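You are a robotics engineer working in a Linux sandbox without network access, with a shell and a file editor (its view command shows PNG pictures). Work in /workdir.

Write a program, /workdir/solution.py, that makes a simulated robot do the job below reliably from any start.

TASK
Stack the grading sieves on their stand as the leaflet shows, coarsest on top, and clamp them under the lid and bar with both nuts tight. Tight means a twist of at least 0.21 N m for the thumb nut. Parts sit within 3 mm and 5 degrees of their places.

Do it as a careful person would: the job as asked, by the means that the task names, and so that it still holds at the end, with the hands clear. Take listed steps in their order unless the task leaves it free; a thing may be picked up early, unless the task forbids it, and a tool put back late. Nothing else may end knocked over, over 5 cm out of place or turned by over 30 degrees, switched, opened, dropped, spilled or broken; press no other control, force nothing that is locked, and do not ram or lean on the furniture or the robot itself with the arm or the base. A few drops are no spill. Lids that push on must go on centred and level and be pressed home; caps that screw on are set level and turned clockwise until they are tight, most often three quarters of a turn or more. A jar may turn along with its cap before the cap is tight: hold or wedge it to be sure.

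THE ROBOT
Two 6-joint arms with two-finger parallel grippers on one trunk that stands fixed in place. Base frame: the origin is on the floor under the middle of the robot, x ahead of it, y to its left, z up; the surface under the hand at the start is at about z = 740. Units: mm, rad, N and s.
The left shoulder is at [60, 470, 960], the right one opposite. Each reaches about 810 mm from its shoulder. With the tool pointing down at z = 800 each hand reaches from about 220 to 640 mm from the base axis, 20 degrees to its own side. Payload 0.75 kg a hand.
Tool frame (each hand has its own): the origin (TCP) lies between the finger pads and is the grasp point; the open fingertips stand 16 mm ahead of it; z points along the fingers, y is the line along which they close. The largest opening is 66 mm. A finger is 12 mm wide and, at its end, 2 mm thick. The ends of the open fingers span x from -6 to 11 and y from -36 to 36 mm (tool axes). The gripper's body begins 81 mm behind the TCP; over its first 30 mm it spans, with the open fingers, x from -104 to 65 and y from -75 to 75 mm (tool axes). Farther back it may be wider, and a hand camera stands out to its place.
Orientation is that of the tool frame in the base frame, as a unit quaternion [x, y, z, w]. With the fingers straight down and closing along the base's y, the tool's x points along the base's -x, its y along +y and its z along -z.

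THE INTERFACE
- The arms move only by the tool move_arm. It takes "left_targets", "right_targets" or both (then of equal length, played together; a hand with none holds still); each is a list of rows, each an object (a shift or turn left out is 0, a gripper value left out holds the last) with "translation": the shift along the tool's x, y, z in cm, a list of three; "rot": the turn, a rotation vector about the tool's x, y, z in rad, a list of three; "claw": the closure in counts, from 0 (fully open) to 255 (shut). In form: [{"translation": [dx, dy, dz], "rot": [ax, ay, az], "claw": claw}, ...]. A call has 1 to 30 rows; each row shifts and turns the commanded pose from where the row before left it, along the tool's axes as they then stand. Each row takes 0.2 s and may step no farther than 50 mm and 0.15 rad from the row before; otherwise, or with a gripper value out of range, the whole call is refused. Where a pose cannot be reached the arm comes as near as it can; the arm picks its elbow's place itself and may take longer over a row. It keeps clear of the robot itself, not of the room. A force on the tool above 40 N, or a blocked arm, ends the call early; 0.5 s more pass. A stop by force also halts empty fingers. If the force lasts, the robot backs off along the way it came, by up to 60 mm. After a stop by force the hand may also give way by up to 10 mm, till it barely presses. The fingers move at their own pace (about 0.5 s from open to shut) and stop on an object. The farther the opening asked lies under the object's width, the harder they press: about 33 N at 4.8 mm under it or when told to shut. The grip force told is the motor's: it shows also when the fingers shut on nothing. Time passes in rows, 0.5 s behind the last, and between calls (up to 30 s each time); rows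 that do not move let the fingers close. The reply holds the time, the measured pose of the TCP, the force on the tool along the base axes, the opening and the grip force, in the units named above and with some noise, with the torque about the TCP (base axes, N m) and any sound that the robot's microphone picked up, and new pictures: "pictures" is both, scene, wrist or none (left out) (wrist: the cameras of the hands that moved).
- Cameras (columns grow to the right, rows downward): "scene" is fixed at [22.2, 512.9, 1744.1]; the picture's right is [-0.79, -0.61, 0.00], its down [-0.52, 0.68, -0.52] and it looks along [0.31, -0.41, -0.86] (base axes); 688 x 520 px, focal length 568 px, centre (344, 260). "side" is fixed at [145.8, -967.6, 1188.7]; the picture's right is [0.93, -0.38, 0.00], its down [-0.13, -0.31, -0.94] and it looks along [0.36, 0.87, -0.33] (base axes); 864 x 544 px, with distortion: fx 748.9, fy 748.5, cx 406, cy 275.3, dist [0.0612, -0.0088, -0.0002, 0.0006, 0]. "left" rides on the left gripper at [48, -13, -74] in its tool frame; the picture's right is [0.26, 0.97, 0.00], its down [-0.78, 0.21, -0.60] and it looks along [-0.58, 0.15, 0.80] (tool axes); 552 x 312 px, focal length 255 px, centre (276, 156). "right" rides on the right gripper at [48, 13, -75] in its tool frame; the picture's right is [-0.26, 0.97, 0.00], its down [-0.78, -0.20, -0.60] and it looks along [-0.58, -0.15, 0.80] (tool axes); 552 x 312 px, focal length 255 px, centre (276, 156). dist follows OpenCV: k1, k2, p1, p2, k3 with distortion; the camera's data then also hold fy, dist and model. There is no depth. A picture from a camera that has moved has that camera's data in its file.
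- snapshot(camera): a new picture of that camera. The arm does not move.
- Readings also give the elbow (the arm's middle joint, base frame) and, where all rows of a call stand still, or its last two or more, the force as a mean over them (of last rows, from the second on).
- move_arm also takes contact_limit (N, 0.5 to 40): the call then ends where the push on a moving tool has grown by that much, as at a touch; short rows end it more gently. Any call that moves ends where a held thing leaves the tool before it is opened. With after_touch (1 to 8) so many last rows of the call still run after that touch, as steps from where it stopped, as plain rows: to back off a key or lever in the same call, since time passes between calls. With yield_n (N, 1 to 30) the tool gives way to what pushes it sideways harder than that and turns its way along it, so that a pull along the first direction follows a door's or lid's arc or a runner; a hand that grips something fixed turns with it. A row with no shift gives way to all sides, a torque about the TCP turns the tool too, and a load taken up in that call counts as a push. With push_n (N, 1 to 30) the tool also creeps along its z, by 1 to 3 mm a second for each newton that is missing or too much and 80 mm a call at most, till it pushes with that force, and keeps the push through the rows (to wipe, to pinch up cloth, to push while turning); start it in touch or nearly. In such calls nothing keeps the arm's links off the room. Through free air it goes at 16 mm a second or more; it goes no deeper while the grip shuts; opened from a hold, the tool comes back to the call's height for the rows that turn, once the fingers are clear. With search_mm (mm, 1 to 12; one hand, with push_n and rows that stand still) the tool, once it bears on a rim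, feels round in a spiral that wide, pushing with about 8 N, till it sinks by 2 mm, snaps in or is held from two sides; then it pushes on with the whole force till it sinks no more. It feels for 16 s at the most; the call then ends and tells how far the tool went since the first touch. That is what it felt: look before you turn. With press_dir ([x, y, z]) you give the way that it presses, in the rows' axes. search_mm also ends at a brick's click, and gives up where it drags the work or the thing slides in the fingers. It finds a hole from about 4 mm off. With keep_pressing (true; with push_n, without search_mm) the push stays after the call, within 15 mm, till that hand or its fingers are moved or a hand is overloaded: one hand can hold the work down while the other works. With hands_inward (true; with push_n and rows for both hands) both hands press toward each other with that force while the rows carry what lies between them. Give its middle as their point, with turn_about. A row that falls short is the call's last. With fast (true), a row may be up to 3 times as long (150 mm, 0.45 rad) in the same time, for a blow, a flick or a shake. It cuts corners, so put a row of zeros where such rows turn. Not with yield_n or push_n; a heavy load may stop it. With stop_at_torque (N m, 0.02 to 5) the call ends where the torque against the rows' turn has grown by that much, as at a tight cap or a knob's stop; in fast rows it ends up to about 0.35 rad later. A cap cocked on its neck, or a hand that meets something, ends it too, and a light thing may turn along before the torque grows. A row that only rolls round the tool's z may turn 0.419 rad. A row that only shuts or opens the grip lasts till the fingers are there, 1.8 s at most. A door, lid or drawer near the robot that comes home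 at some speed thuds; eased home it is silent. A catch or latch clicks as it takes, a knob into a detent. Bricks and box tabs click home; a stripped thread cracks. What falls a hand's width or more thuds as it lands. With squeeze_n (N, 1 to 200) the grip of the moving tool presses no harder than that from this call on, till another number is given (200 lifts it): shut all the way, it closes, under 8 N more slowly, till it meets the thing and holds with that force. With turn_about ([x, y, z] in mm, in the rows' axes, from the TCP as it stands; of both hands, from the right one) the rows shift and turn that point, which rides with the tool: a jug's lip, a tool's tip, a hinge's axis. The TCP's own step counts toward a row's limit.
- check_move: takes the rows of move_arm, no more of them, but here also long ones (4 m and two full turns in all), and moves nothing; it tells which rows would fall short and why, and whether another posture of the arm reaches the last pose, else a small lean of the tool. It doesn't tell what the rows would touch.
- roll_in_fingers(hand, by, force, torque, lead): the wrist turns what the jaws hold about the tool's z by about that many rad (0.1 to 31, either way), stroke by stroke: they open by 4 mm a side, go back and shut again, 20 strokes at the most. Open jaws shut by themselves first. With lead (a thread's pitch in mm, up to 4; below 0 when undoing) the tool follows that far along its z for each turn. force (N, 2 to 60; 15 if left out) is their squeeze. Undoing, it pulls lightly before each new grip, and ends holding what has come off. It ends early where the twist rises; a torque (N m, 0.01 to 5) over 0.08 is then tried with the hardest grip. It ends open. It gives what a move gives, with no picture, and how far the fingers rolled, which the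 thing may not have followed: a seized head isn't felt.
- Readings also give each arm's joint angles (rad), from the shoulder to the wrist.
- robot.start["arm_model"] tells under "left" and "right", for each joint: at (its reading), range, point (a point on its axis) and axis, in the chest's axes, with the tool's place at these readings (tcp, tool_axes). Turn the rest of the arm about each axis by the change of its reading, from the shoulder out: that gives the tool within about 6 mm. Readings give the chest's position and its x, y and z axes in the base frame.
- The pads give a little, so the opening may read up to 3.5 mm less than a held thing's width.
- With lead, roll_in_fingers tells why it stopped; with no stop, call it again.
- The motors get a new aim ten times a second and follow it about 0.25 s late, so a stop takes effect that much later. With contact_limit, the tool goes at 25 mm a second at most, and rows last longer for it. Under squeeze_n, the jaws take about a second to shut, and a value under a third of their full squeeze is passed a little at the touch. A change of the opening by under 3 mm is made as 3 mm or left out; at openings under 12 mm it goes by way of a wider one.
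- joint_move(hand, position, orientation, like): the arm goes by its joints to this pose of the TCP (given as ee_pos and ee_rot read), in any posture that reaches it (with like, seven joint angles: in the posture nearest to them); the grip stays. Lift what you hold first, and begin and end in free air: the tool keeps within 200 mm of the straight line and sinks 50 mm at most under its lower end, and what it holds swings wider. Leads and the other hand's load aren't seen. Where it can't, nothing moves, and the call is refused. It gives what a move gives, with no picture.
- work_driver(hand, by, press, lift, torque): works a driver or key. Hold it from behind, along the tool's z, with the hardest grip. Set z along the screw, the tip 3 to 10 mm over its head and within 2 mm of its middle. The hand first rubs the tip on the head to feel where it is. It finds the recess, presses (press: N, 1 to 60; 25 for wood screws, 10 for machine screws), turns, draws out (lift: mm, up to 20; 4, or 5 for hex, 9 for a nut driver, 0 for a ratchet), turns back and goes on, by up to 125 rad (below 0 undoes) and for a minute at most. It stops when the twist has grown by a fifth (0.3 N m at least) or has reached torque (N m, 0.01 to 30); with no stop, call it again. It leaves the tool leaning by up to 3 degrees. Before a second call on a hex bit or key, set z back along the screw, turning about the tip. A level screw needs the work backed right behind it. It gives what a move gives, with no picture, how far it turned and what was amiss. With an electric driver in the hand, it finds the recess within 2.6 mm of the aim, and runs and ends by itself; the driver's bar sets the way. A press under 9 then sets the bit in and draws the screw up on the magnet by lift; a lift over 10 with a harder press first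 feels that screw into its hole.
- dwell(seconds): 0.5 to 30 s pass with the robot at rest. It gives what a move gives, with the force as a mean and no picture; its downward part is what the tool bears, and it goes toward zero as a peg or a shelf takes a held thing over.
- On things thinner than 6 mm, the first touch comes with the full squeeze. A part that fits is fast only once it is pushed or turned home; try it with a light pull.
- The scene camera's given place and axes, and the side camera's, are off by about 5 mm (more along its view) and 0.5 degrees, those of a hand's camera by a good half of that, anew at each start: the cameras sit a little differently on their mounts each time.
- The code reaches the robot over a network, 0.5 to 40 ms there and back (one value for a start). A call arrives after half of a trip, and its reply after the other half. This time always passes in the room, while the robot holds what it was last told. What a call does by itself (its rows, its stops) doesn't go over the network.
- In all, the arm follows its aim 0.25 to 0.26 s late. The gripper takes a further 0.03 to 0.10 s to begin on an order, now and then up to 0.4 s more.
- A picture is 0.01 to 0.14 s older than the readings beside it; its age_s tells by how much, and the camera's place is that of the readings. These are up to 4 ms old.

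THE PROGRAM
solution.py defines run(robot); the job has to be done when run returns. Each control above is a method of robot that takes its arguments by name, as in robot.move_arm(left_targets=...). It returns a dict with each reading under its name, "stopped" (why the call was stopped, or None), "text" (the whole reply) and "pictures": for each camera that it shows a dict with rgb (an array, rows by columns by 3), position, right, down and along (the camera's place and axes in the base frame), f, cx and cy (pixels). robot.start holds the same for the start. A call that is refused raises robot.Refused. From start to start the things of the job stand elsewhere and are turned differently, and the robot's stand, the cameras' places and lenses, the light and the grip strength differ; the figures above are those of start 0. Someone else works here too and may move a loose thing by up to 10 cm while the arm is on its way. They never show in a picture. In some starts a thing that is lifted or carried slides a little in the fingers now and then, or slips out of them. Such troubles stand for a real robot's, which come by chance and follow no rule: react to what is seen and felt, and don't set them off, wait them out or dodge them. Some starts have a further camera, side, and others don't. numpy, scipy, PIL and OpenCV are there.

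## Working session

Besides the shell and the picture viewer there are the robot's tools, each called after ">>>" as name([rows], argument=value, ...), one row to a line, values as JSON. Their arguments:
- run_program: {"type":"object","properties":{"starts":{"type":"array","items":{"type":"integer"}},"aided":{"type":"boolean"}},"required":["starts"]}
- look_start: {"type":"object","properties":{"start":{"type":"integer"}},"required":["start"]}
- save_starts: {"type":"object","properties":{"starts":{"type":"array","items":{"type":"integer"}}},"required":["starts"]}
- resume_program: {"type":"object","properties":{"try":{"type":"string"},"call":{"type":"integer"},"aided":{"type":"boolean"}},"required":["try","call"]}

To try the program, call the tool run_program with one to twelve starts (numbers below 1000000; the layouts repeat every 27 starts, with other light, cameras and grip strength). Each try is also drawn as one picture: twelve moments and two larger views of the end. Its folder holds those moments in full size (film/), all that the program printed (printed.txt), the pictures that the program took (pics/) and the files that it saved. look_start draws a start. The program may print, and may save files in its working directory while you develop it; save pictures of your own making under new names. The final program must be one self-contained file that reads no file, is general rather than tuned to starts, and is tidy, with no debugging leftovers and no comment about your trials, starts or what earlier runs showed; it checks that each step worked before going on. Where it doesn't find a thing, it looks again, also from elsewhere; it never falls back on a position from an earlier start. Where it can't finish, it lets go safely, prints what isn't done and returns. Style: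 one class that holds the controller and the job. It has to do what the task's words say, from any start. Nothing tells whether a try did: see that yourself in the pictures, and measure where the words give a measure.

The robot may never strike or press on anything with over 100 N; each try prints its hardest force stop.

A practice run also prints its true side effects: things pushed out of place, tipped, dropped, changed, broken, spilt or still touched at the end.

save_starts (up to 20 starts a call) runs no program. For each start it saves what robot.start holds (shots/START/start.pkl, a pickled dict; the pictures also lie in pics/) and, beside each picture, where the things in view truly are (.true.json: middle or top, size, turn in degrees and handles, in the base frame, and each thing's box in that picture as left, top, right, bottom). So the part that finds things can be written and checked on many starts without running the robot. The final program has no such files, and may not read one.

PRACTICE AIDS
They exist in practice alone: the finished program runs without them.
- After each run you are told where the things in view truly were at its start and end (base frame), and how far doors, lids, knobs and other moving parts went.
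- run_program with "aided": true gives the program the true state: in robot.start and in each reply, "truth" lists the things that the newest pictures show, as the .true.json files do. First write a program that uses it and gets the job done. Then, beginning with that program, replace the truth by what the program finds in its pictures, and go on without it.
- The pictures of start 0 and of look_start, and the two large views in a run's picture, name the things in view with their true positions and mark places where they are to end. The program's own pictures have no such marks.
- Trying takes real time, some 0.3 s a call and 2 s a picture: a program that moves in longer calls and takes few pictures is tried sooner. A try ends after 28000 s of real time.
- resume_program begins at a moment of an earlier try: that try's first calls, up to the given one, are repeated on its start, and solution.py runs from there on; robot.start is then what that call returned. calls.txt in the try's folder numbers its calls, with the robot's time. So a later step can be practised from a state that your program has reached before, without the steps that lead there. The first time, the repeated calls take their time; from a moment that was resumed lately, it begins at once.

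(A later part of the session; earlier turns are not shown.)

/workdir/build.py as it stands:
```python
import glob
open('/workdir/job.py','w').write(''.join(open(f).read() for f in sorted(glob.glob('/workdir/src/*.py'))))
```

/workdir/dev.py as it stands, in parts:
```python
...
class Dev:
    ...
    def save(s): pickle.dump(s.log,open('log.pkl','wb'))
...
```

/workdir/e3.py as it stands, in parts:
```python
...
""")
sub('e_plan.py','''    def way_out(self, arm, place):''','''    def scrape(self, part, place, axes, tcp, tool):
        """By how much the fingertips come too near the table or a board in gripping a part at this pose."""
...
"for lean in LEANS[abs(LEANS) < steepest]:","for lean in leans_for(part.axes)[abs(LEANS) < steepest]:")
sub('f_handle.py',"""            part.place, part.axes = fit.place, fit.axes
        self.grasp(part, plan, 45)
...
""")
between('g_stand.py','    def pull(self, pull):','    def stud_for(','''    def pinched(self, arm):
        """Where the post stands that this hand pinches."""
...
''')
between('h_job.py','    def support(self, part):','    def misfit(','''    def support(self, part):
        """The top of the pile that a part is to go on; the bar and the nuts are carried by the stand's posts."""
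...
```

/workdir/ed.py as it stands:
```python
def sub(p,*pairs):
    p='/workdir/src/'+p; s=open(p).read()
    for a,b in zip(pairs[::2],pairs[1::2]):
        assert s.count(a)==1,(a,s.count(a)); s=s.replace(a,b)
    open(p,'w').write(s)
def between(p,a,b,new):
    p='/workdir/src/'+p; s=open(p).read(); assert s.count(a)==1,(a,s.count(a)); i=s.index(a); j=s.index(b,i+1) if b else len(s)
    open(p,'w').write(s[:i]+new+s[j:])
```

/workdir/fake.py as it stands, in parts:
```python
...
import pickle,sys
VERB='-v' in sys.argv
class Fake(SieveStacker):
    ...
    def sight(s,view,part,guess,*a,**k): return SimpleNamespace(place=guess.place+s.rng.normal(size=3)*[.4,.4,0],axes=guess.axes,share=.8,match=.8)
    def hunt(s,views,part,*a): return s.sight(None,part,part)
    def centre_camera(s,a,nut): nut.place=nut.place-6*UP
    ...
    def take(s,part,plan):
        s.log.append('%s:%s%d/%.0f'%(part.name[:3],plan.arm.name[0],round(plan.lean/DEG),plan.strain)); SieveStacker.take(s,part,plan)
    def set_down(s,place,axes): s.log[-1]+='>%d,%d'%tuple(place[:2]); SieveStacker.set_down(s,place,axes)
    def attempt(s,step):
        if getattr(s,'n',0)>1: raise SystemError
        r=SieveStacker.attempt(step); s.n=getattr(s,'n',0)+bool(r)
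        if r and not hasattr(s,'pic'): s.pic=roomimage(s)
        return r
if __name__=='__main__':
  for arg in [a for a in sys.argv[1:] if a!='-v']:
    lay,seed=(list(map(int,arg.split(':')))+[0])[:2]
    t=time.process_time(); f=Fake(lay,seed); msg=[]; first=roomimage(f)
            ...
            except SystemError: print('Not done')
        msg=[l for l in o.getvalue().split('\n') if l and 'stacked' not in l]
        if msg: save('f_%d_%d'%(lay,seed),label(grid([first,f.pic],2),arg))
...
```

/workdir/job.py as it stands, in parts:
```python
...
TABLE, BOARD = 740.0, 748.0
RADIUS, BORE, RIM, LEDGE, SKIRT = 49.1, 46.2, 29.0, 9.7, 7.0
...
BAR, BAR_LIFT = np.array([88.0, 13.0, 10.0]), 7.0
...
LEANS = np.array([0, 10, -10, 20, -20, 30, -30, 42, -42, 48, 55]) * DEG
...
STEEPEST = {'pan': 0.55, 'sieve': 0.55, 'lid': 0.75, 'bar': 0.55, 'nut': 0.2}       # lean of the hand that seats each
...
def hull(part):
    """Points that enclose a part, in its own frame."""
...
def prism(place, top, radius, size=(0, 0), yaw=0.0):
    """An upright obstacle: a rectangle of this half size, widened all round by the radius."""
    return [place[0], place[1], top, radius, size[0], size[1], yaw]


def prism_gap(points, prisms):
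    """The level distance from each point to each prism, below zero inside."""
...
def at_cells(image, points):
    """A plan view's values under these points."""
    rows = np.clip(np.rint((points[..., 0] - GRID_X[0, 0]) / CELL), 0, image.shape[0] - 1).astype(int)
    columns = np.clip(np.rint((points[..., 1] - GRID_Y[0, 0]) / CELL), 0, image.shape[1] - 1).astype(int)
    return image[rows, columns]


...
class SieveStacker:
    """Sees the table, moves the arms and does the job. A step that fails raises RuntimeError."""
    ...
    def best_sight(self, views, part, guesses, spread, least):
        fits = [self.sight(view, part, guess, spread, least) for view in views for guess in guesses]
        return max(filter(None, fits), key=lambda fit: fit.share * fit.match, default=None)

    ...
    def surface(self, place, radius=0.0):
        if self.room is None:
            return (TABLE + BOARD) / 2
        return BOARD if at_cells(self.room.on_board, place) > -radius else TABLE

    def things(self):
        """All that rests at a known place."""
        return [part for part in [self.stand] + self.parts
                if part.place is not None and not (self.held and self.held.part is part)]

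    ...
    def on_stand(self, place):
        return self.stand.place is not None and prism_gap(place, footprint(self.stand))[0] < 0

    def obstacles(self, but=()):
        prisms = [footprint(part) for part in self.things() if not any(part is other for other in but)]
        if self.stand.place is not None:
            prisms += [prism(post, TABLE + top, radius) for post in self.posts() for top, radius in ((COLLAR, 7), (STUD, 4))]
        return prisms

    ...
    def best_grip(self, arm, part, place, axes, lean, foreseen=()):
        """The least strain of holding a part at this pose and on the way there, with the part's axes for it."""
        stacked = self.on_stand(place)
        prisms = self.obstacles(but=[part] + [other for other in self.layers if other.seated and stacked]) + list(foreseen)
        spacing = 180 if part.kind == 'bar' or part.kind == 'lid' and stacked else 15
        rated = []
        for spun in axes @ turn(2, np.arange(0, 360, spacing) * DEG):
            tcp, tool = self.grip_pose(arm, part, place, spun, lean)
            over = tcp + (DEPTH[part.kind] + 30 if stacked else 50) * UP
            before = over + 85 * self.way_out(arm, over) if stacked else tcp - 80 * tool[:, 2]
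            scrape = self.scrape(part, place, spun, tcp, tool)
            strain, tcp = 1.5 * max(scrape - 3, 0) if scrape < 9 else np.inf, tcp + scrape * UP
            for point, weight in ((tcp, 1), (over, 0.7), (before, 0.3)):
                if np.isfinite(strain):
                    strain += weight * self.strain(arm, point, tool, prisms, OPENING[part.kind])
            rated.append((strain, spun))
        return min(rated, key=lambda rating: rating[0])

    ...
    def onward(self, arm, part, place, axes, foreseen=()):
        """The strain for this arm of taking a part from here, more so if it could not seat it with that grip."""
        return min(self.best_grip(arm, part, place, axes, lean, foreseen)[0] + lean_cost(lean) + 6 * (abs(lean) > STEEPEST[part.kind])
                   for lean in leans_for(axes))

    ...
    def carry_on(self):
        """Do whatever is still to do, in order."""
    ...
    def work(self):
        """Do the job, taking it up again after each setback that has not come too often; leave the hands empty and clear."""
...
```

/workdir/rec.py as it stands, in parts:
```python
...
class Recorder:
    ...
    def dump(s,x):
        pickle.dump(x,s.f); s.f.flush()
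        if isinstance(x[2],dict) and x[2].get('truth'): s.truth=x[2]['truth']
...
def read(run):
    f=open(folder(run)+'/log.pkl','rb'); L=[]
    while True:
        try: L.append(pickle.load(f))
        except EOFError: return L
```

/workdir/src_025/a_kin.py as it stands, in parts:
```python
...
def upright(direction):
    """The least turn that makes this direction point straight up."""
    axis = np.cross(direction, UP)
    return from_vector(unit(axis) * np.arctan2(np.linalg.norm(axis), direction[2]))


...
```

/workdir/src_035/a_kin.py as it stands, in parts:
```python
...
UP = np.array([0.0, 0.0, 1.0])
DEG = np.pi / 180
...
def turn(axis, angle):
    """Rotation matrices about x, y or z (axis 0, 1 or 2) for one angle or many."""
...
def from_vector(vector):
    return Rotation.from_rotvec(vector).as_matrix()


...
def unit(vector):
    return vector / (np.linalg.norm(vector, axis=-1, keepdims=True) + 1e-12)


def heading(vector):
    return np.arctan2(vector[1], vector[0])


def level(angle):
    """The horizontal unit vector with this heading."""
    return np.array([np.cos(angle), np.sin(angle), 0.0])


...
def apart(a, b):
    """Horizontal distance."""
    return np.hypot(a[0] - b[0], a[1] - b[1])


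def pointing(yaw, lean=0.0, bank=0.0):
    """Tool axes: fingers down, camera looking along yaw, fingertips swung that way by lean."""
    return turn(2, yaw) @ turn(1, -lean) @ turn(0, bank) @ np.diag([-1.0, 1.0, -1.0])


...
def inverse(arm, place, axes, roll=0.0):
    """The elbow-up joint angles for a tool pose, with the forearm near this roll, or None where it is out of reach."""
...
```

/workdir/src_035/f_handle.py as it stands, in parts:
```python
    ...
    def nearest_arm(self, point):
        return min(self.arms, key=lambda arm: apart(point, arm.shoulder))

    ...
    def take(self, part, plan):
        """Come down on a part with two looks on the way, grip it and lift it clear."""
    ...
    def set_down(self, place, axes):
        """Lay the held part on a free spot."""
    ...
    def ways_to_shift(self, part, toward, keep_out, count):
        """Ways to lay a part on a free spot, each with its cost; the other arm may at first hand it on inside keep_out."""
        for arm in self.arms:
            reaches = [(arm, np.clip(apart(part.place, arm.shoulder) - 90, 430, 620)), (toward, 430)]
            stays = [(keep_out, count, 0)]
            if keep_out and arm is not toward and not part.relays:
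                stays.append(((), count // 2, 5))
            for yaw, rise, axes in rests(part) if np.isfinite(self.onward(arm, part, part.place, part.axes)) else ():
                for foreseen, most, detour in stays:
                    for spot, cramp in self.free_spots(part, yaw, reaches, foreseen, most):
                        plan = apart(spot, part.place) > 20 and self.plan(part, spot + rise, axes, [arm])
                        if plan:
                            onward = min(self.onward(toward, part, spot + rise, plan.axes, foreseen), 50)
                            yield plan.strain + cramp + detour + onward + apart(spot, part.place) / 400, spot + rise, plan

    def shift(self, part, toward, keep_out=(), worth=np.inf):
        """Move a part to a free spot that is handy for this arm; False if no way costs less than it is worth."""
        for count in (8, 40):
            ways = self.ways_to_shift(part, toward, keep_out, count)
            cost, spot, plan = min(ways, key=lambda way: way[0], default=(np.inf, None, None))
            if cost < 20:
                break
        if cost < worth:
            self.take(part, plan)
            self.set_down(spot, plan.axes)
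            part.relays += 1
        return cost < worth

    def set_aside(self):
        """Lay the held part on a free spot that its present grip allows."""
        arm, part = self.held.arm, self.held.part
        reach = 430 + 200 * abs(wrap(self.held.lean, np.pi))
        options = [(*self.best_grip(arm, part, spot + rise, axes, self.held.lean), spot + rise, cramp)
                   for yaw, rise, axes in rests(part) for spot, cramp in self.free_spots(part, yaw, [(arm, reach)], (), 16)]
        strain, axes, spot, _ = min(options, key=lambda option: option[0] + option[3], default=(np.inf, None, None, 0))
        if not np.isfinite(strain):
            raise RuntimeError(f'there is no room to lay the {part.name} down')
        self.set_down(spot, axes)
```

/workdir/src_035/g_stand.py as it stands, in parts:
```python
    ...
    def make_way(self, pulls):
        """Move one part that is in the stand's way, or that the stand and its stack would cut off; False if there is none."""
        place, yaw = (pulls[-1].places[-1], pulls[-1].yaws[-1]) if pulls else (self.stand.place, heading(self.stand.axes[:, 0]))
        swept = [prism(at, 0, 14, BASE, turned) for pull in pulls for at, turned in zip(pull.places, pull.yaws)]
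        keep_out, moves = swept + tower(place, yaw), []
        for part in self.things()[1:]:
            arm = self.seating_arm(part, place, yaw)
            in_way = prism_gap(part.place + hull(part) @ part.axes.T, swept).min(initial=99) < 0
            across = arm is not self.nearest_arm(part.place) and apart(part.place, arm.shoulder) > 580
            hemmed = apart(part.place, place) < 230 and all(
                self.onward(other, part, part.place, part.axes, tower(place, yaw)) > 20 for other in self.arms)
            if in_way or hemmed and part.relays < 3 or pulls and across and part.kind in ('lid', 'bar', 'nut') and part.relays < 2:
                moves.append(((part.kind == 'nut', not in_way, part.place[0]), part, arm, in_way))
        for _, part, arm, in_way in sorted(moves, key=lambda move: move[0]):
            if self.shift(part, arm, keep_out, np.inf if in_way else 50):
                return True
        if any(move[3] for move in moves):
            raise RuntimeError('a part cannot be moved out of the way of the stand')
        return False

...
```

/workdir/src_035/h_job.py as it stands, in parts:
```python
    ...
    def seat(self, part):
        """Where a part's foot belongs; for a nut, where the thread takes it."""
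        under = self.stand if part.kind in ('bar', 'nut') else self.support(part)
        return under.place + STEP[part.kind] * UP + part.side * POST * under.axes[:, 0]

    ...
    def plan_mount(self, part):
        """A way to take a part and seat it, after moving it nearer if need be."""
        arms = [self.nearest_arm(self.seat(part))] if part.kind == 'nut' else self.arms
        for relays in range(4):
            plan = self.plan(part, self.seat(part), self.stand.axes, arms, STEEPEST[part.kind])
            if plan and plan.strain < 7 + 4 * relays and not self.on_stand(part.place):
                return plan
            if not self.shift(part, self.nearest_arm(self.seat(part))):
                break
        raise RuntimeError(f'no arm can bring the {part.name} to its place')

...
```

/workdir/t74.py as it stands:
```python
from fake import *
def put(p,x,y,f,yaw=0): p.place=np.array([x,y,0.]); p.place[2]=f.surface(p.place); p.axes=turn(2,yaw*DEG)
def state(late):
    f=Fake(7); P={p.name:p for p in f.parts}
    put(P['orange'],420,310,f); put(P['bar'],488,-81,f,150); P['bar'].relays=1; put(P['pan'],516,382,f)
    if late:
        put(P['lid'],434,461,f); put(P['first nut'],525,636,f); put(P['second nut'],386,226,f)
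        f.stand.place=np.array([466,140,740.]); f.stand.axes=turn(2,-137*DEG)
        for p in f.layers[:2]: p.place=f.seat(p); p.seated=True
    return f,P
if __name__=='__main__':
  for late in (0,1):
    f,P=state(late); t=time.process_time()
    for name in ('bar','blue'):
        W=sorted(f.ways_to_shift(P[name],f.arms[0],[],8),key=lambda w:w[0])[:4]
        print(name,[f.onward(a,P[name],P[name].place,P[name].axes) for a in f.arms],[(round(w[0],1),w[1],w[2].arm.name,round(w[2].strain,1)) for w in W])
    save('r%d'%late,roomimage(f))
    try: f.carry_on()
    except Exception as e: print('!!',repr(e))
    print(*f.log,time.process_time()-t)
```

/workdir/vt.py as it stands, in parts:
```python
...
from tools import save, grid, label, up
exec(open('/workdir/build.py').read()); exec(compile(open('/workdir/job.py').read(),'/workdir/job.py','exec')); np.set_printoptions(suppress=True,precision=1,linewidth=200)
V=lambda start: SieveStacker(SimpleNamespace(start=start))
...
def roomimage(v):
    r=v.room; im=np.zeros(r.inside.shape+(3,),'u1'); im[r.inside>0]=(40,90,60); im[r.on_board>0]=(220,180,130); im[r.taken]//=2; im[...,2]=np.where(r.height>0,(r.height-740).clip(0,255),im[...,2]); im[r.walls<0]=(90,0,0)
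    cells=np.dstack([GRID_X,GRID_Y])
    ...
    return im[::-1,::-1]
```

View /workdir/v/a.png

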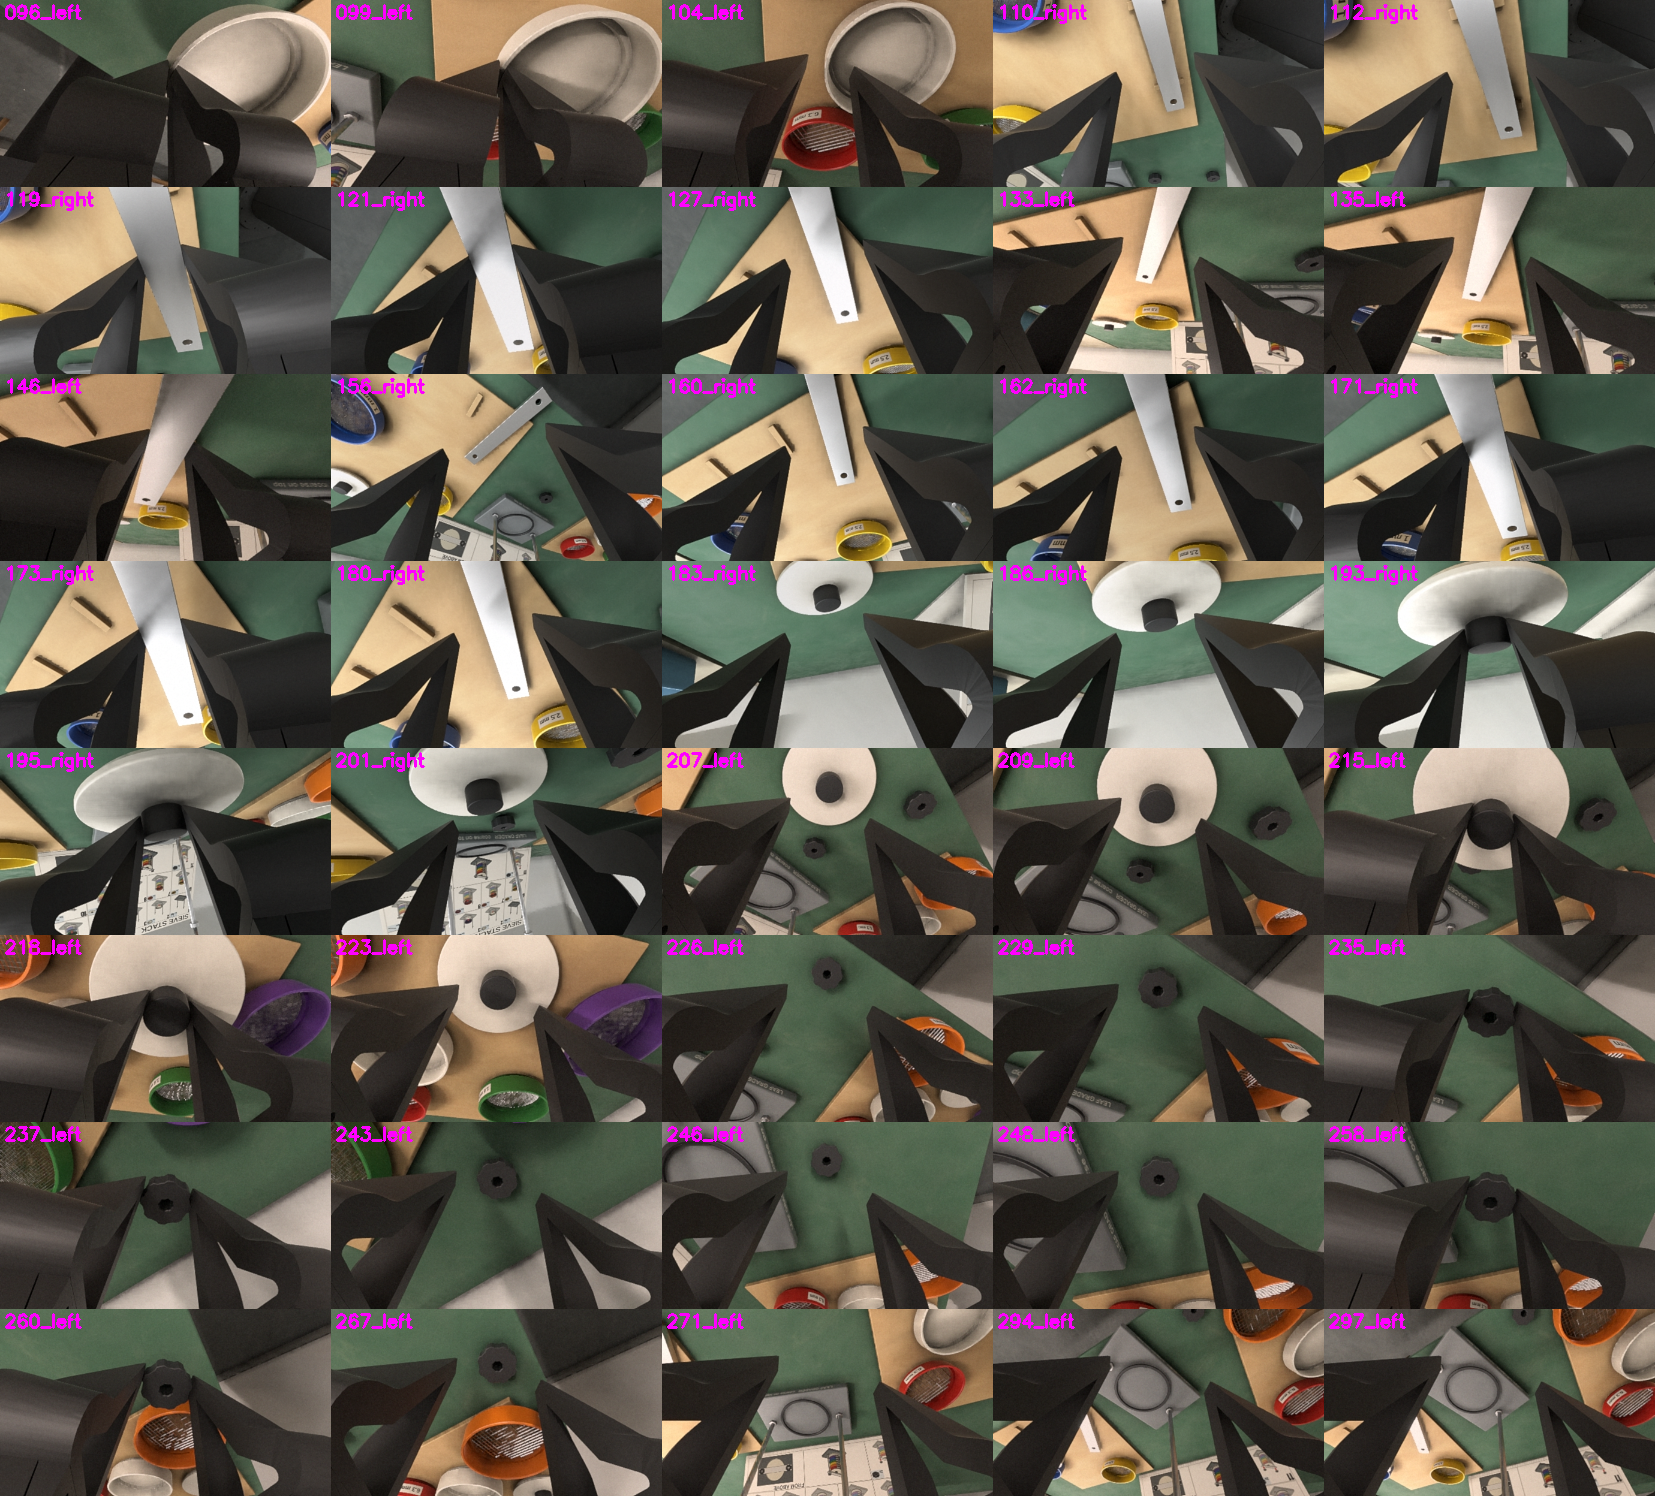

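```bash
cd /workdir; export OMP_NUM_THREADS=1; grep -n "def unit" -A4 src/a_kin.py; python - <<'E'
from ed import *
sub('f_handle.py','''            reaches = [(arm, np.clip(apart(part.place, arm.shoulder) - 90, 430, 620)), (toward, 430)]
            stays = [(keep_out, count, 0)]
''','''            reaches = [(arm, np.clip(apart(part.place, arm.shoulder) - 90, 430, 620)), (toward, 430)]
            stays = [(keep_out, count, 3 * min(part.relays, 3) * (arm is not toward))]
''')
between('f_handle.py','    def shift(self','    def set_aside','''    def best_shift(self, part, toward, keep_out=()):
        """The cheapest way to lay a part on a free spot that is handy for this arm: its cost, the spot and the plan."""
        for count in (8, 40):
            best = min(self.ways_to_shift(part, toward, keep_out, count), key=lambda way: way[0], default=(np.inf, None, None))
            if best[0] < 20:
                break
        return best

    def shift(self, part, toward, keep_out=(), worth=np.inf):
        """Move a part to a spot that is handy for this arm; False if no way costs less than it is worth."""
        cost, spot, plan = self.best_shift(part, toward, keep_out)
        if cost < worth:
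            self.take(part, plan)
            self.set_down(spot, plan.axes)
            part.relays += 1
        return cost < worth

    def make_room(self, part, toward):
        """Clear away a part that lies where this one could be handed on to that arm; False if there is none."""
        loose = [other for other in self.things()[1:] if other is not part and not other.seated]
        for other in sorted(loose, key=lambda other: apart(other.place, part.place) + apart(other.place, toward.shoulder))[:4]:
            place, other.place = other.place, None
            cost, spot, _ = self.best_shift(part, toward)
            other.place, other.relays = place, 0
            if cost < 40:
                keep_out = [prism(spot, BOARD + RIM, BAR[0] if part.kind == 'bar' else RADIUS + 15)]
                while other.relays < 3 and self.shift(other, toward, keep_out):
                    if prism_gap(other.place + hull(other) @ other.axes.T, keep_out).min() > 0:
                        return True
        return False

''')
sub('h_job.py','''        arms = [self.nearest_arm(self.seat(part))] if part.kind == 'nut' else self.arms
        for relays in range(4):
            plan = self.plan(part, self.seat(part), self.stand.axes, arms, STEEPEST[part.kind])
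            if plan and plan.strain < 7 + 4 * relays and not self.on_stand(part.place):
                return plan
            if not self.shift(part, self.nearest_arm(self.seat(part))):
                break
''','''        arm = self.nearest_arm(self.seat(part))
        for relays in range(4):
            plan = self.plan(part, self.seat(part), self.stand.axes, [arm] if part.kind == 'nut' else self.arms, STEEPEST[part.kind])
            if plan and plan.strain < 7 + 4 * relays and not self.on_stand(part.place):
                return plan
            if not (self.shift(part, arm, worth=50) or self.make_room(part, arm) or self.shift(part, arm)):
                break
''')
sub('g_stand.py',"if in_way or hemmed and part.relays < 3 or pulls and across and part.kind in ('lid', 'bar', 'nut') and part.relays < 2:",
"if in_way or part.relays < 3 and (hemmed or pulls and across and part.kind in ('lid', 'bar', 'nut')):")
E
sed -n '/def best_shift/,/def set_aside/p' src/f_handle.py | tail -8; python t74.py
```

```text
48:def unit(vector):
49-    return vector / (np.linalg.norm(vector, axis=-1, keepdims=True) + 1e-12)
50-
51-
52-def heading(vector):
            if cost < 40:
                keep_out = [prism(spot, BOARD + RIM, BAR[0] if part.kind == 'bar' else RADIUS + 15)]
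                while other.relays < 3 and self.shift(other, toward, keep_out):
                    if prism_gap(other.place + hull(other) @ other.axes.T, keep_out).min() > 0:
                        return True
        return False

    def set_aside(self):
bar [np.float64(13.329718340465355), np.float64(0.15245449601473476)] [(np.float64(5.2), array([456., -56., 748.]), 'right', np.float64(0.2)), (np.float64(5.2), array([444., -56., 748.]), 'right', np.float64(0.2)), (np.float64(6.0), array([414.,  58., 740.]), 'right', np.float64(2.2)), (np.float64(6.3), array([444.,  28., 740.]), 'right', np.float64(1.8))]
blue [np.float64(inf), np.float64(0.0)] [(np.float64(1.2), array([402.,  40., 740.]), 'right', np.float64(0.0)), (np.float64(1.6), array([438.,  40., 740.]), 'right', np.float64(0.8)), (np.float64(1.9), array([474.,  34., 740.]), 'right', np.float64(1.0)), (np.float64(2.3), array([402.,  76., 740.]), 'right', np.float64(1.0))]
!! IndexError('index -9223372036854775808 is out of bounds for axis 0 with size 284')
bar:l42/13 17.299818736
bar [np.float64(13.329718340465355), np.float64(0.15245449601473476)] [(np.float64(5.2), array([444., -56., 748.]), 'right', np.float64(0.2)), (np.float64(6.6), array([456., -62., 748.]), 'right', np.float64(0.2)), (np.float64(7.5), array([480., -56., 748.]), 'right', np.float64(1.1)), (np.float64(14.4), array([510., 352., 748.]), 'left', np.float64(13.3))]
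blue [np.float64(inf), np.float64(0.0)] [(np.float64(50.1), array([ 504., -254.,  748.]), 'right', np.float64(0.0)), (np.float64(50.1), array([ 540., -236.,  748.]), 'right', np.float64(0.0)), (np.float64(50.2), array([ 504., -218.,  748.]), 'right', np.float64(0.0)), (np.float64(50.2), array([ 576., -206.,  748.]), 'right', np.float64(0.0))]
!! IndexError('index -9223372036854775808 is out of bounds for axis 0 with size 284')
bar:r0/0 30.762447593999998/workdir/job.py:124: RuntimeWarning: invalid value encountered in divide
  return from_vector(axis / np.linalg.norm(axis) * np.arctan2(np.linalg.norm(axis), axes[:, 2] @ direction)) @ axes
/workdir/job.py:426: RuntimeWarning: invalid value encountered in cast
  rows = np.clip(np.rint((points[..., 0] - GRID_X[0, 0]) / CELL), 0, image.shape[0] - 1).astype(int)
/workdir/job.py:427: RuntimeWarning: invalid value encountered in cast
  columns = np.clip(np.rint((points[..., 1] - GRID_Y[0, 0]) / CELL), 0, image.shape[1] - 1).astype(int)
```

```bash
cd /workdir; export OMP_NUM_THREADS=1; python - <<'E'
from ed import *
sub('a_kin.py',"from_vector(axis / np.linalg.norm(axis) * np.arctan2(","from_vector(unit(axis) * np.arctan2(")
s=open('fake.py').read()
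s=s.replace("SieveStacker.take(s,part,plan)\n","""SieveStacker.take(s,part,plan)
        if SLIP and s.rng.random()<SLIP:
            at=part.place
            for _ in range(30):
                q=at+s.rng.uniform(0,60)*level(s.rng.uniform(0,7)); ax=turn(2,heading(part.axes[:,0])+s.rng.normal()*.3); pts=q+hull(part)@ax.T
                if prism_gap(pts,s.obstacles(but=[part])).min()>3 and at_cells(s.room.inside,pts).min()>0 and apart(q,plan.arm.shoulder)<700: part.place,part.axes=np.r_[q[:2],s.surface(q)],ax; break
            s.held=None; s.log[-1]+='SLIP'; s.slipped=True; raise RuntimeError('slip %d'%len(s.log))
    def make_room(s,part,toward):
        s.log.append('ROOM('+part.name); r=SieveStacker.make_room(s,part,toward); s.log.append('%s)'%r); return r
""",1)
s=s.replace("VERB='-v' in sys.argv","VERB='-v' in sys.argv; SLIP=float(__import__('os').environ.get('SLIP',0))")
s=s.replace("r=SieveStacker.attempt(step); s.n=getattr(s,'n',0)+bool(r)\n        if r and not","r=SieveStacker.attempt(step); bad=bool(r) and not r.startswith('slip'); s.n=getattr(s,'n',0)+bad\n        if bad and not")
s=s.replace("if l and 'stacked' not in l]","if l and 'stacked' not in l and 'Setback: slip' not in l]")
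open('fake.py','w').write(s)
E
python t74.py | cut -c1-600
```

```text
bar [np.float64(13.329718340465355), np.float64(0.15245449601473476)] [(np.float64(5.2), array([456., -56., 748.]), 'right', np.float64(0.2)), (np.float64(5.2), array([444., -56., 748.]), 'right', np.float64(0.2)), (np.float64(6.0), array([414.,  58., 740.]), 'right', np.float64(2.2)), (np.float64(6.3), array([444.,  28., 740.]), 'right', np.float64(1.8))]
blue [np.float64(inf), np.float64(0.0)] [(np.float64(1.2), array([402.,  40., 740.]), 'right', np.float64(0.0)), (np.float64(1.6), array([438.,  40., 740.]), 'right', np.float64(0.8)), (np.float64(1.9), array([474.,  34., 740.]), 'right', np.float64(1.0)), (np.float64(2.3), array([402.,  76., 740.]), 'right', np.float64(1.0))]
bar:l42/13>726,616 lid:r42/7>444,76 lid:l0/0>426,460 fir:l0/1>378,226 sec:l-10/2>540,652 pulll pulll STAND[474 147]/49(532) pan:l0/1 pur:l0/0 blu:r0/0>498,-62 blu:l30/2>516,382 blu:l0/0 gre:l0/0 yel:r30/2>498,-62 yel:l30/2 ora:l0/0 red:l0/0 lid:l0/0 bar:l30/2 fir:l10/1 sec:l-10/1 51.463840473
bar [np.float64(13.329718340465355), np.float64(0.15245449601473476)] [(np.float64(5.2), array([444., -56., 748.]), 'right', np.float64(0.2)), (np.float64(6.6), array([456., -62., 748.]), 'right', np.float64(0.2)), (np.float64(7.5), array([480., -56., 748.]), 'right', np.float64(1.1)), (np.float64(14.4), array([510., 352., 748.]), 'left', np.float64(13.3))]
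blue [np.float64(inf), np.float64(0.0)] [(np.float64(50.1), array([ 504., -254.,  748.]), 'right', np.float64(0.0)), (np.float64(50.1), array([ 540., -236.,  748.]), 'right', np.float64(0.0)), (np.float64(50.2), array([ 504., -218.,  748.]), 'right', np.float64(0.0)), (np.float64(50.2), array([ 576., -206.,  748.]), 'right', np.float64(0.0))]
!! RuntimeError('the second nut is out of reach')
ROOM(blue bar:r0/0>444,-56 bar:l20/3>510,358 True) blu:r0/0>498,-62 blu:l30/2>606,658 blu:l0/0 gre:l0/0 yel:r30/2>498,-62 yel:l30/2 ora:l0/0 red:l0/0 lid:l0/0 bar:l0/0 sec:l10/4 47.739183462999996
```

```bash
cd /workdir; export OMP_NUM_THREADS=1; cat > t75.py <<'E'
from t74 import *
f,P=state(1)
a=f.arms[0]
for h in (965,975,985,995,1000,1005):
    print(h,max(r for r in range(480,600) if inverse(a,a.shoulder*[1,1,0]+r*level(-.5)+h*UP,pointing(-.5)) is not None),end='; ')
try: f.carry_on()
except Exception as e:
    import traceback; print(traceback.format_exc()[-500:])
print(f.stand.place,heading(f.stand.axes[:,0])/DEG,[(n.place,apart(n.place,a.shoulder)) for n in f.nuts],f.layers[-1].place)
E
python t75.py; sed -n '/^def inverse/,/^def /p' src/a_kin.py
```

```text
965 568; 975 564; 985 560; 995 556; 1000 554; 1005 552; _on()
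         ~~~~~~~~~~^^
  File "/workdir/job.py", line 1967, in carry_on
    self.clamp()
    ~~~~~~~~~~^^
  File "/workdir/job.py", line 1947, in clamp
    self.tighten(nut)
    ~~~~~~~~~~~~^^^^^
  File "/workdir/job.py", line 1925, in tighten
    self.travel(arm, self.over_nut(arm, nut, 22))
                     ~~~~~~~~~~~~~^^^^^^^^^^^^^^
  File "/workdir/job.py", line 1881, in over_nut
    raise RuntimeError(f'the {nut.name} is out of reach')
RuntimeError: the second nut is out of reach

[479.3 148.8 740. ] -157.05352282957887 [(array([525., 636., 740.]), np.float64(493.74183537553307)), (array([544.7, 178. , 958. ]), np.float64(565.9150403651466))] [479.3 148.8 941. ]
def inverse(arm, place, axes, roll=0.0):
    """The elbow-up joint angles for a tool pose, with the forearm near this roll, or None where it is out of reach."""
    wrist = place - HAND * axes[:, 2] - arm.shoulder
    upper, crank = np.linalg.norm(UPPER_ARM), np.arctan2(UPPER_ARM[0], UPPER_ARM[2])
    cosine = (wrist @ wrist - upper ** 2 - FOREARM ** 2) / (2 * upper * FOREARM)
    if abs(cosine) >= 1:
        return None
    bend, waist = np.arccos(cosine), heading(wrist)
    lift = np.arctan2(np.hypot(*wrist[:2]), wrist[2]) - np.arctan2(FOREARM * np.sin(bend), upper + FOREARM * cosine)
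    rest = (turn(2, waist) @ turn(1, lift + bend)).T @ axes
    roll = arm.sign * roll + wrap(np.arctan2(rest[1, 2], rest[0, 2]) - arm.sign * roll, np.pi)
    rest = turn(2, -roll) @ rest
    pitch, spin = np.arctan2(rest[0, 2], rest[2, 2]), np.arctan2(rest[1, 0], rest[1, 1])
    joints = np.array([arm.sign * waist, lift - crank, bend + crank, arm.sign * roll, pitch, arm.sign * spin])
    return joints if (abs(joints - MIDWAY) < SWING).all() else None


def camera_pose(picture):
```

```bash
cd /workdir; export OMP_NUM_THREADS=1; python - <<'E'
s=open('fake.py').read()
s=s.replace("    def hunt(s,views","""    def best_sight(s,views,part,G,*a): return s.sight(None,part,SimpleNamespace(place=np.mean([g.place for g in G],0),axes=turn(2,heading(np.mean([g.axes[:,0] for g in G],0)))))
    def see_tip(s,*a): pass
    def hunt(s,views""",1)
s=s.replace("exec(open('/workdir/build.py').read()); ","")
open('fake.py','w').write(s)
E
python build.py; A=""; for s in 200 201; do for l in $(seq 0 26); do A="$A $l:$s"; done; done
(echo $A | tr ' ' '\n' | awk 'NR%2==0' | xargs env SLIP=0.12 python fake.py > f1.txt 2>&1 &) ; sleep 5; echo $A | tr ' ' '\n' | awk 'NR%2==1' | xargs env SLIP=0.12 timeout 560 python fake.py > f2.txt 2>&1; cat f1.txt f2.txt | awk '{print $1,$2}' | sort -k2 | awk '{a[$2]=a[$2]" "$1} END{for(k in a)print k,a[k]}'; grep -h -v " ok " f1.txt f2.txt | cut -c1-700; grep -h ROOM f1.txt f2.txt | cut -c1-500
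```

```text
ok  0:200 0:201 10:200 10:201 11:200 12:200 13:200 14:200 15:200 16:200 17:200 18:200 19:200 1:200 1:201 20:200 21:200 22:200 23:200 24:200 25:200 26:200 2:200 2:201 3:200 3:201 4:200 4:201 5:200 5:201 6:200 6:201 7:200 8:200 8:201 9:200
```

```bash
cd /workdir; export OMP_NUM_THREADS=1; A=""; for s in 202 203 204 205 206 207 208; do for l in 7 14; do A="$A $l:$s"; done; done; echo $A | xargs env SLIP=0.25 timeout 570 python fake.py > f3.txt 2>&1; cat f1.txt f2.txt f3.txt | awk '{print $1,$2}' | sort -k2 | awk '{a[$2]=a[$2]" "$1} END{for(k in a)print k,a[k]}'; grep -h -v " ok " f1.txt f2.txt f3.txt | cut -c1-900; grep -h ROOM f1.txt f2.txt f3.txt | cut -c1-700; pgrep -f fake.py | wc -l
```

```text
ok  0:200 0:201 10:200 10:201 11:200 12:200 12:201 13:200 14:200 14:201 14:202 14:203 14:204 14:205 15:200 16:200 16:201 17:200 18:200 18:201 19:200 1:200 1:201 20:200 20:201 21:200 22:200 22:201 23:200 24:200 24:201 25:200 26:200 26:201 2:200 2:201 3:200 3:201 4:200 4:201 5:200 5:201 6:200 6:201 7:200 7:203 7:204 7:205 8:200 8:201 9:200
FAIL  7:202
7:202 FAIL pan:l0/0>516,364 ora:l0/0>408,412 bar:r0/0SLIP lid:r48/11>420,34 lid:l0/0>528,478 fir:l0/0>414,292 sec:l0/1>528,622 pulll STAND[460 139]/41(534) pur:l0/0SLIP blu:r0/0>498,-62 blu:l-30/7 yel:r30/2>498,-62 yel:l30/2SLIP yel:r0/0>498,-62 yel:l30/3 ROOM(bar False) | 1629s cpu59 Setback: no arm can bring the bar to its place Not done
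7:202 FAIL pan:l0/0>516,364 ora:l0/0>408,412 bar:r0/0SLIP lid:r48/11>420,34 lid:l0/0>528,478 fir:l0/0>414,292 sec:l0/1>528,622 pulll STAND[460 139]/41(534) pur:l0/0SLIP blu:r0/0>498,-62 blu:l-30/7 yel:r30/2>498,-62 yel:l30/2SLIP yel:r0/0>498,-62 yel:l30/3 ROOM(bar False) | 1629s cpu59 Setback: no arm can bring the bar to its place Not done
0
```

```bash
cd /workdir; export OMP_NUM_THREADS=1; cat > t76.py <<'E'
import os; os.environ['SLIP']='0.25'
from fake import *
f=Fake(7,202)
try: f.work()
except SystemError: pass
b=f.layers[-1]; print(b.place,heading(b.axes[:,0])/DEG,b.relays,[apart(b.place,a.shoulder) for a in f.arms],[f.onward(a,b,b.place,b.axes) for a in f.arms])
for a in f.arms:
  for lean in LEANS: print(a.name,round(lean/DEG),round(f.best_grip(a,b,b.place,b.axes,lean)[0],1),end='; ')
pickle.dump(f.__dict__,open('v/f7_202.pkl','wb'))
save('a',up(roomimage(f),2))
E
python t76.py
```

```text
Setback: slip 3
Setback: slip 12
Setback: slip 18
Setback: no arm can bring the bar to its place
Setback: no arm can bring the bar to its place
[ 381.6 -169.3  740. ] 87.2582257184444 0 [np.float64(715.6489603625527), np.float64(440.2174278617375)] [np.float64(inf), np.float64(inf)]
left 0 inf; left 10 inf; left -10 inf; left 20 inf; left -20 inf; left 30 inf; left -30 inf; left 42 inf; left -42 inf; left 48 inf; left 55 inf; right 0 inf; right 10 inf; right -10 inf; right 20 inf; right -20 inf; right 30 inf; right -30 inf; right 42 inf; right -42 inf; right 48 inf; right 55 inf; 
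```

View /workdir/v/a.png

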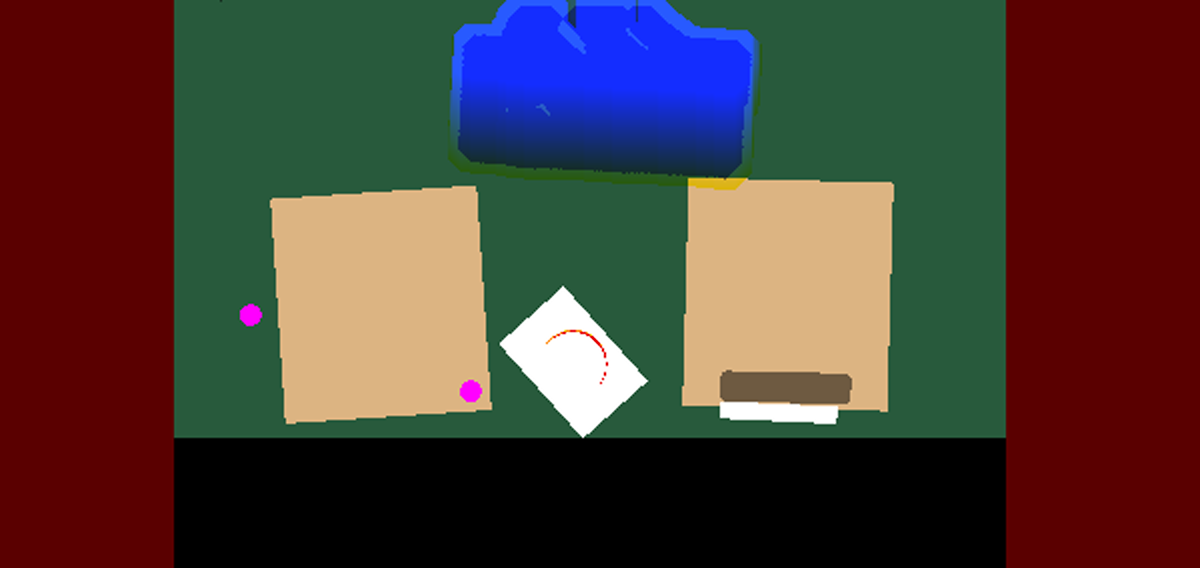

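```bash
cd /workdir; export OMP_NUM_THREADS=1; python - <<'E'
from ed import *
sub('e_plan.py',"if scrape < 9 else np.inf","if scrape < 11 else np.inf")
E
python build.py; (SLIP=0.25 python fake.py 7:202 > f3.txt 2>&1 &) ; python fake.py 7 14 | cut -c1-400; cat f3.txt | cut -c1-500; python /tmp/lint.py | head -9; sed -n 1,62p src/a_kin.py; awk 'length>132' job.py
```

```text
7 ok ora:l0/0>414,310 pan:l0/0>516,382 bar:r0/0>444,-56 bar:l20/4>444,478 lid:r42/7>444,76 lid:l0/0>576,646 fir:l-10/1>390,652 sec:l0/1>378,226 pulll STAND[463 152]/47(523) blu:r0/0>498,-62 blu:l-30/5 yel:r30/2>498,-62 yel:l30/2 fir:l-10/1 sec:l-10/2 | 1664s cpu52
14 ok bar:l30/5>606,502 lid:r42/6>402,88 lid:l0/0>414,460 fir:l0/0>384,340 sec:l0/0>510,472 pulll STAND[417 173]/3(519) pan:l-30/5 blu:r0/0>438,-14 yel:r30/2>438,-14 | 1360s cpu36
7:202 ok pan:l0/0>516,364 ora:l0/0>408,412 bar:r0/0SLIP bar:r0/10>444,-56 bar:l20/4>594,448 lid:r48/11>420,34 lid:l-10/1>540,652 fir:l0/0>414,292 sec:l0/1>516,502 pulll STAND[457 153]/47(517) pur:l0/0SLIP blu:r0/0SLIP blu:r0/0>498,-62 blu:l-30/5 yel:r30/2SLIP yel:r30/2>498,-62 yel:l30/2SLIP yel:l30/2 red:l0/0SLIP lid:l-10/1 | 2207s cpu66
unused arg aim_view self
unused local plan_view share
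unused local plan_view share
unused arg pinch_pose self
unused arg misfit self
names ['_']
attrs []
defs ['__init__']
classes ['SieveStacker'] lines 2015 longest 138
"""Stack the grading sieves on their stand and clamp them under the lid and bar.

Lengths are in mm, angles in rad, and places in the robot's base frame.
"""
from types import SimpleNamespace

import cv2
import numpy as np
from scipy import ndimage
from scipy.spatial.transform import Rotation

UP = np.array([0.0, 0.0, 1.0])
DEG = np.pi / 180

# The arms: six driven joints each, mirrored about the robot's middle.
DRIVEN = [0, 1, 3, 4, 5, 6]
UPPER_ARM = np.array([60.0, 0.0, 300.0])
FOREARM, HAND = 300.0, 199.7
MIDWAY = np.array([0, -0.26, 1.625, 0, 0.185, 0])     # the middle of each joint's range
SWING = np.array([2.9, 1.44, 1.275, 2.9, 1.935, 2.95])  # and how far it turns to either side
PLAY = np.array([2, 14, 8, 4, 3, 4]) / 1000         # how far friction keeps each joint behind its aim
SAG = np.array([0, 21, 4, 1.5, 3, -2]) / 1000       # and how far the arm's weight does
FINE = np.array([1, 0, 0, 1, 1, 1])                 # the joints that follow small moves
CART = (180.0, 600.0, 820.0)                        # how far the robot's own stand reaches ahead, aside and up
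STILL = {'rot': [0, 0, 0]}


def turn(axis, angle):
    """Rotation matrices about x, y or z (axis 0, 1 or 2) for one angle or many."""
    angle = np.asarray(angle, float)
    i, j = (axis + 1) % 3, (axis + 2) % 3
    matrix = np.zeros(angle.shape + (3, 3))
    matrix[..., axis, axis] = 1
    matrix[..., i, i] = matrix[..., j, j] = np.cos(angle)
    matrix[..., j, i] = np.sin(angle)
    matrix[..., i, j] = -np.sin(angle)
    return matrix


def from_vector(vector):
    return Rotation.from_rotvec(vector).as_matrix()


def to_vector(matrix):
    return Rotation.from_matrix(matrix).as_rotvec()


def unit(vector):
    return vector / (np.linalg.norm(vector, axis=-1, keepdims=True) + 1e-12)


def heading(vector):
    return np.arctan2(vector[1], vector[0])


def level(angle):
    """The horizontal unit vector with this heading."""
    return np.array([np.cos(angle), np.sin(angle), 0.0])


def wrap(angle, period=2 * np.pi):
    return (angle + period / 2) % period - period / 2
            ('dark', np.vstack([wall(circle(51.7, BASE[2] + 4), 4, eye), hollow(circle(47.3, BASE[2] + 4), circle(47.3, BASE[2]), eye)]))]
        return SimpleNamespace(score=np.vstack(scores), miss=np.vstack(misses), rows=np.vstack(rows), steps=steps[4:-4], total=total)
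        return min(self.best_grip(arm, part, place, axes, lean, foreseen)[0] + lean_cost(lean) + 6 * (abs(lean) > STEEPEST[part.kind])
        fit = self.sight(view, self.stand, self.stand, (10, 10, 2, 0.005, 0.005, 0.12), 0.45) or self.hunt([view], self.stand, 40, 0.35)
            plan = self.plan(part, self.seat(part), self.stand.axes, [arm] if part.kind == 'nut' else self.arms, STEEPEST[part.kind])
```

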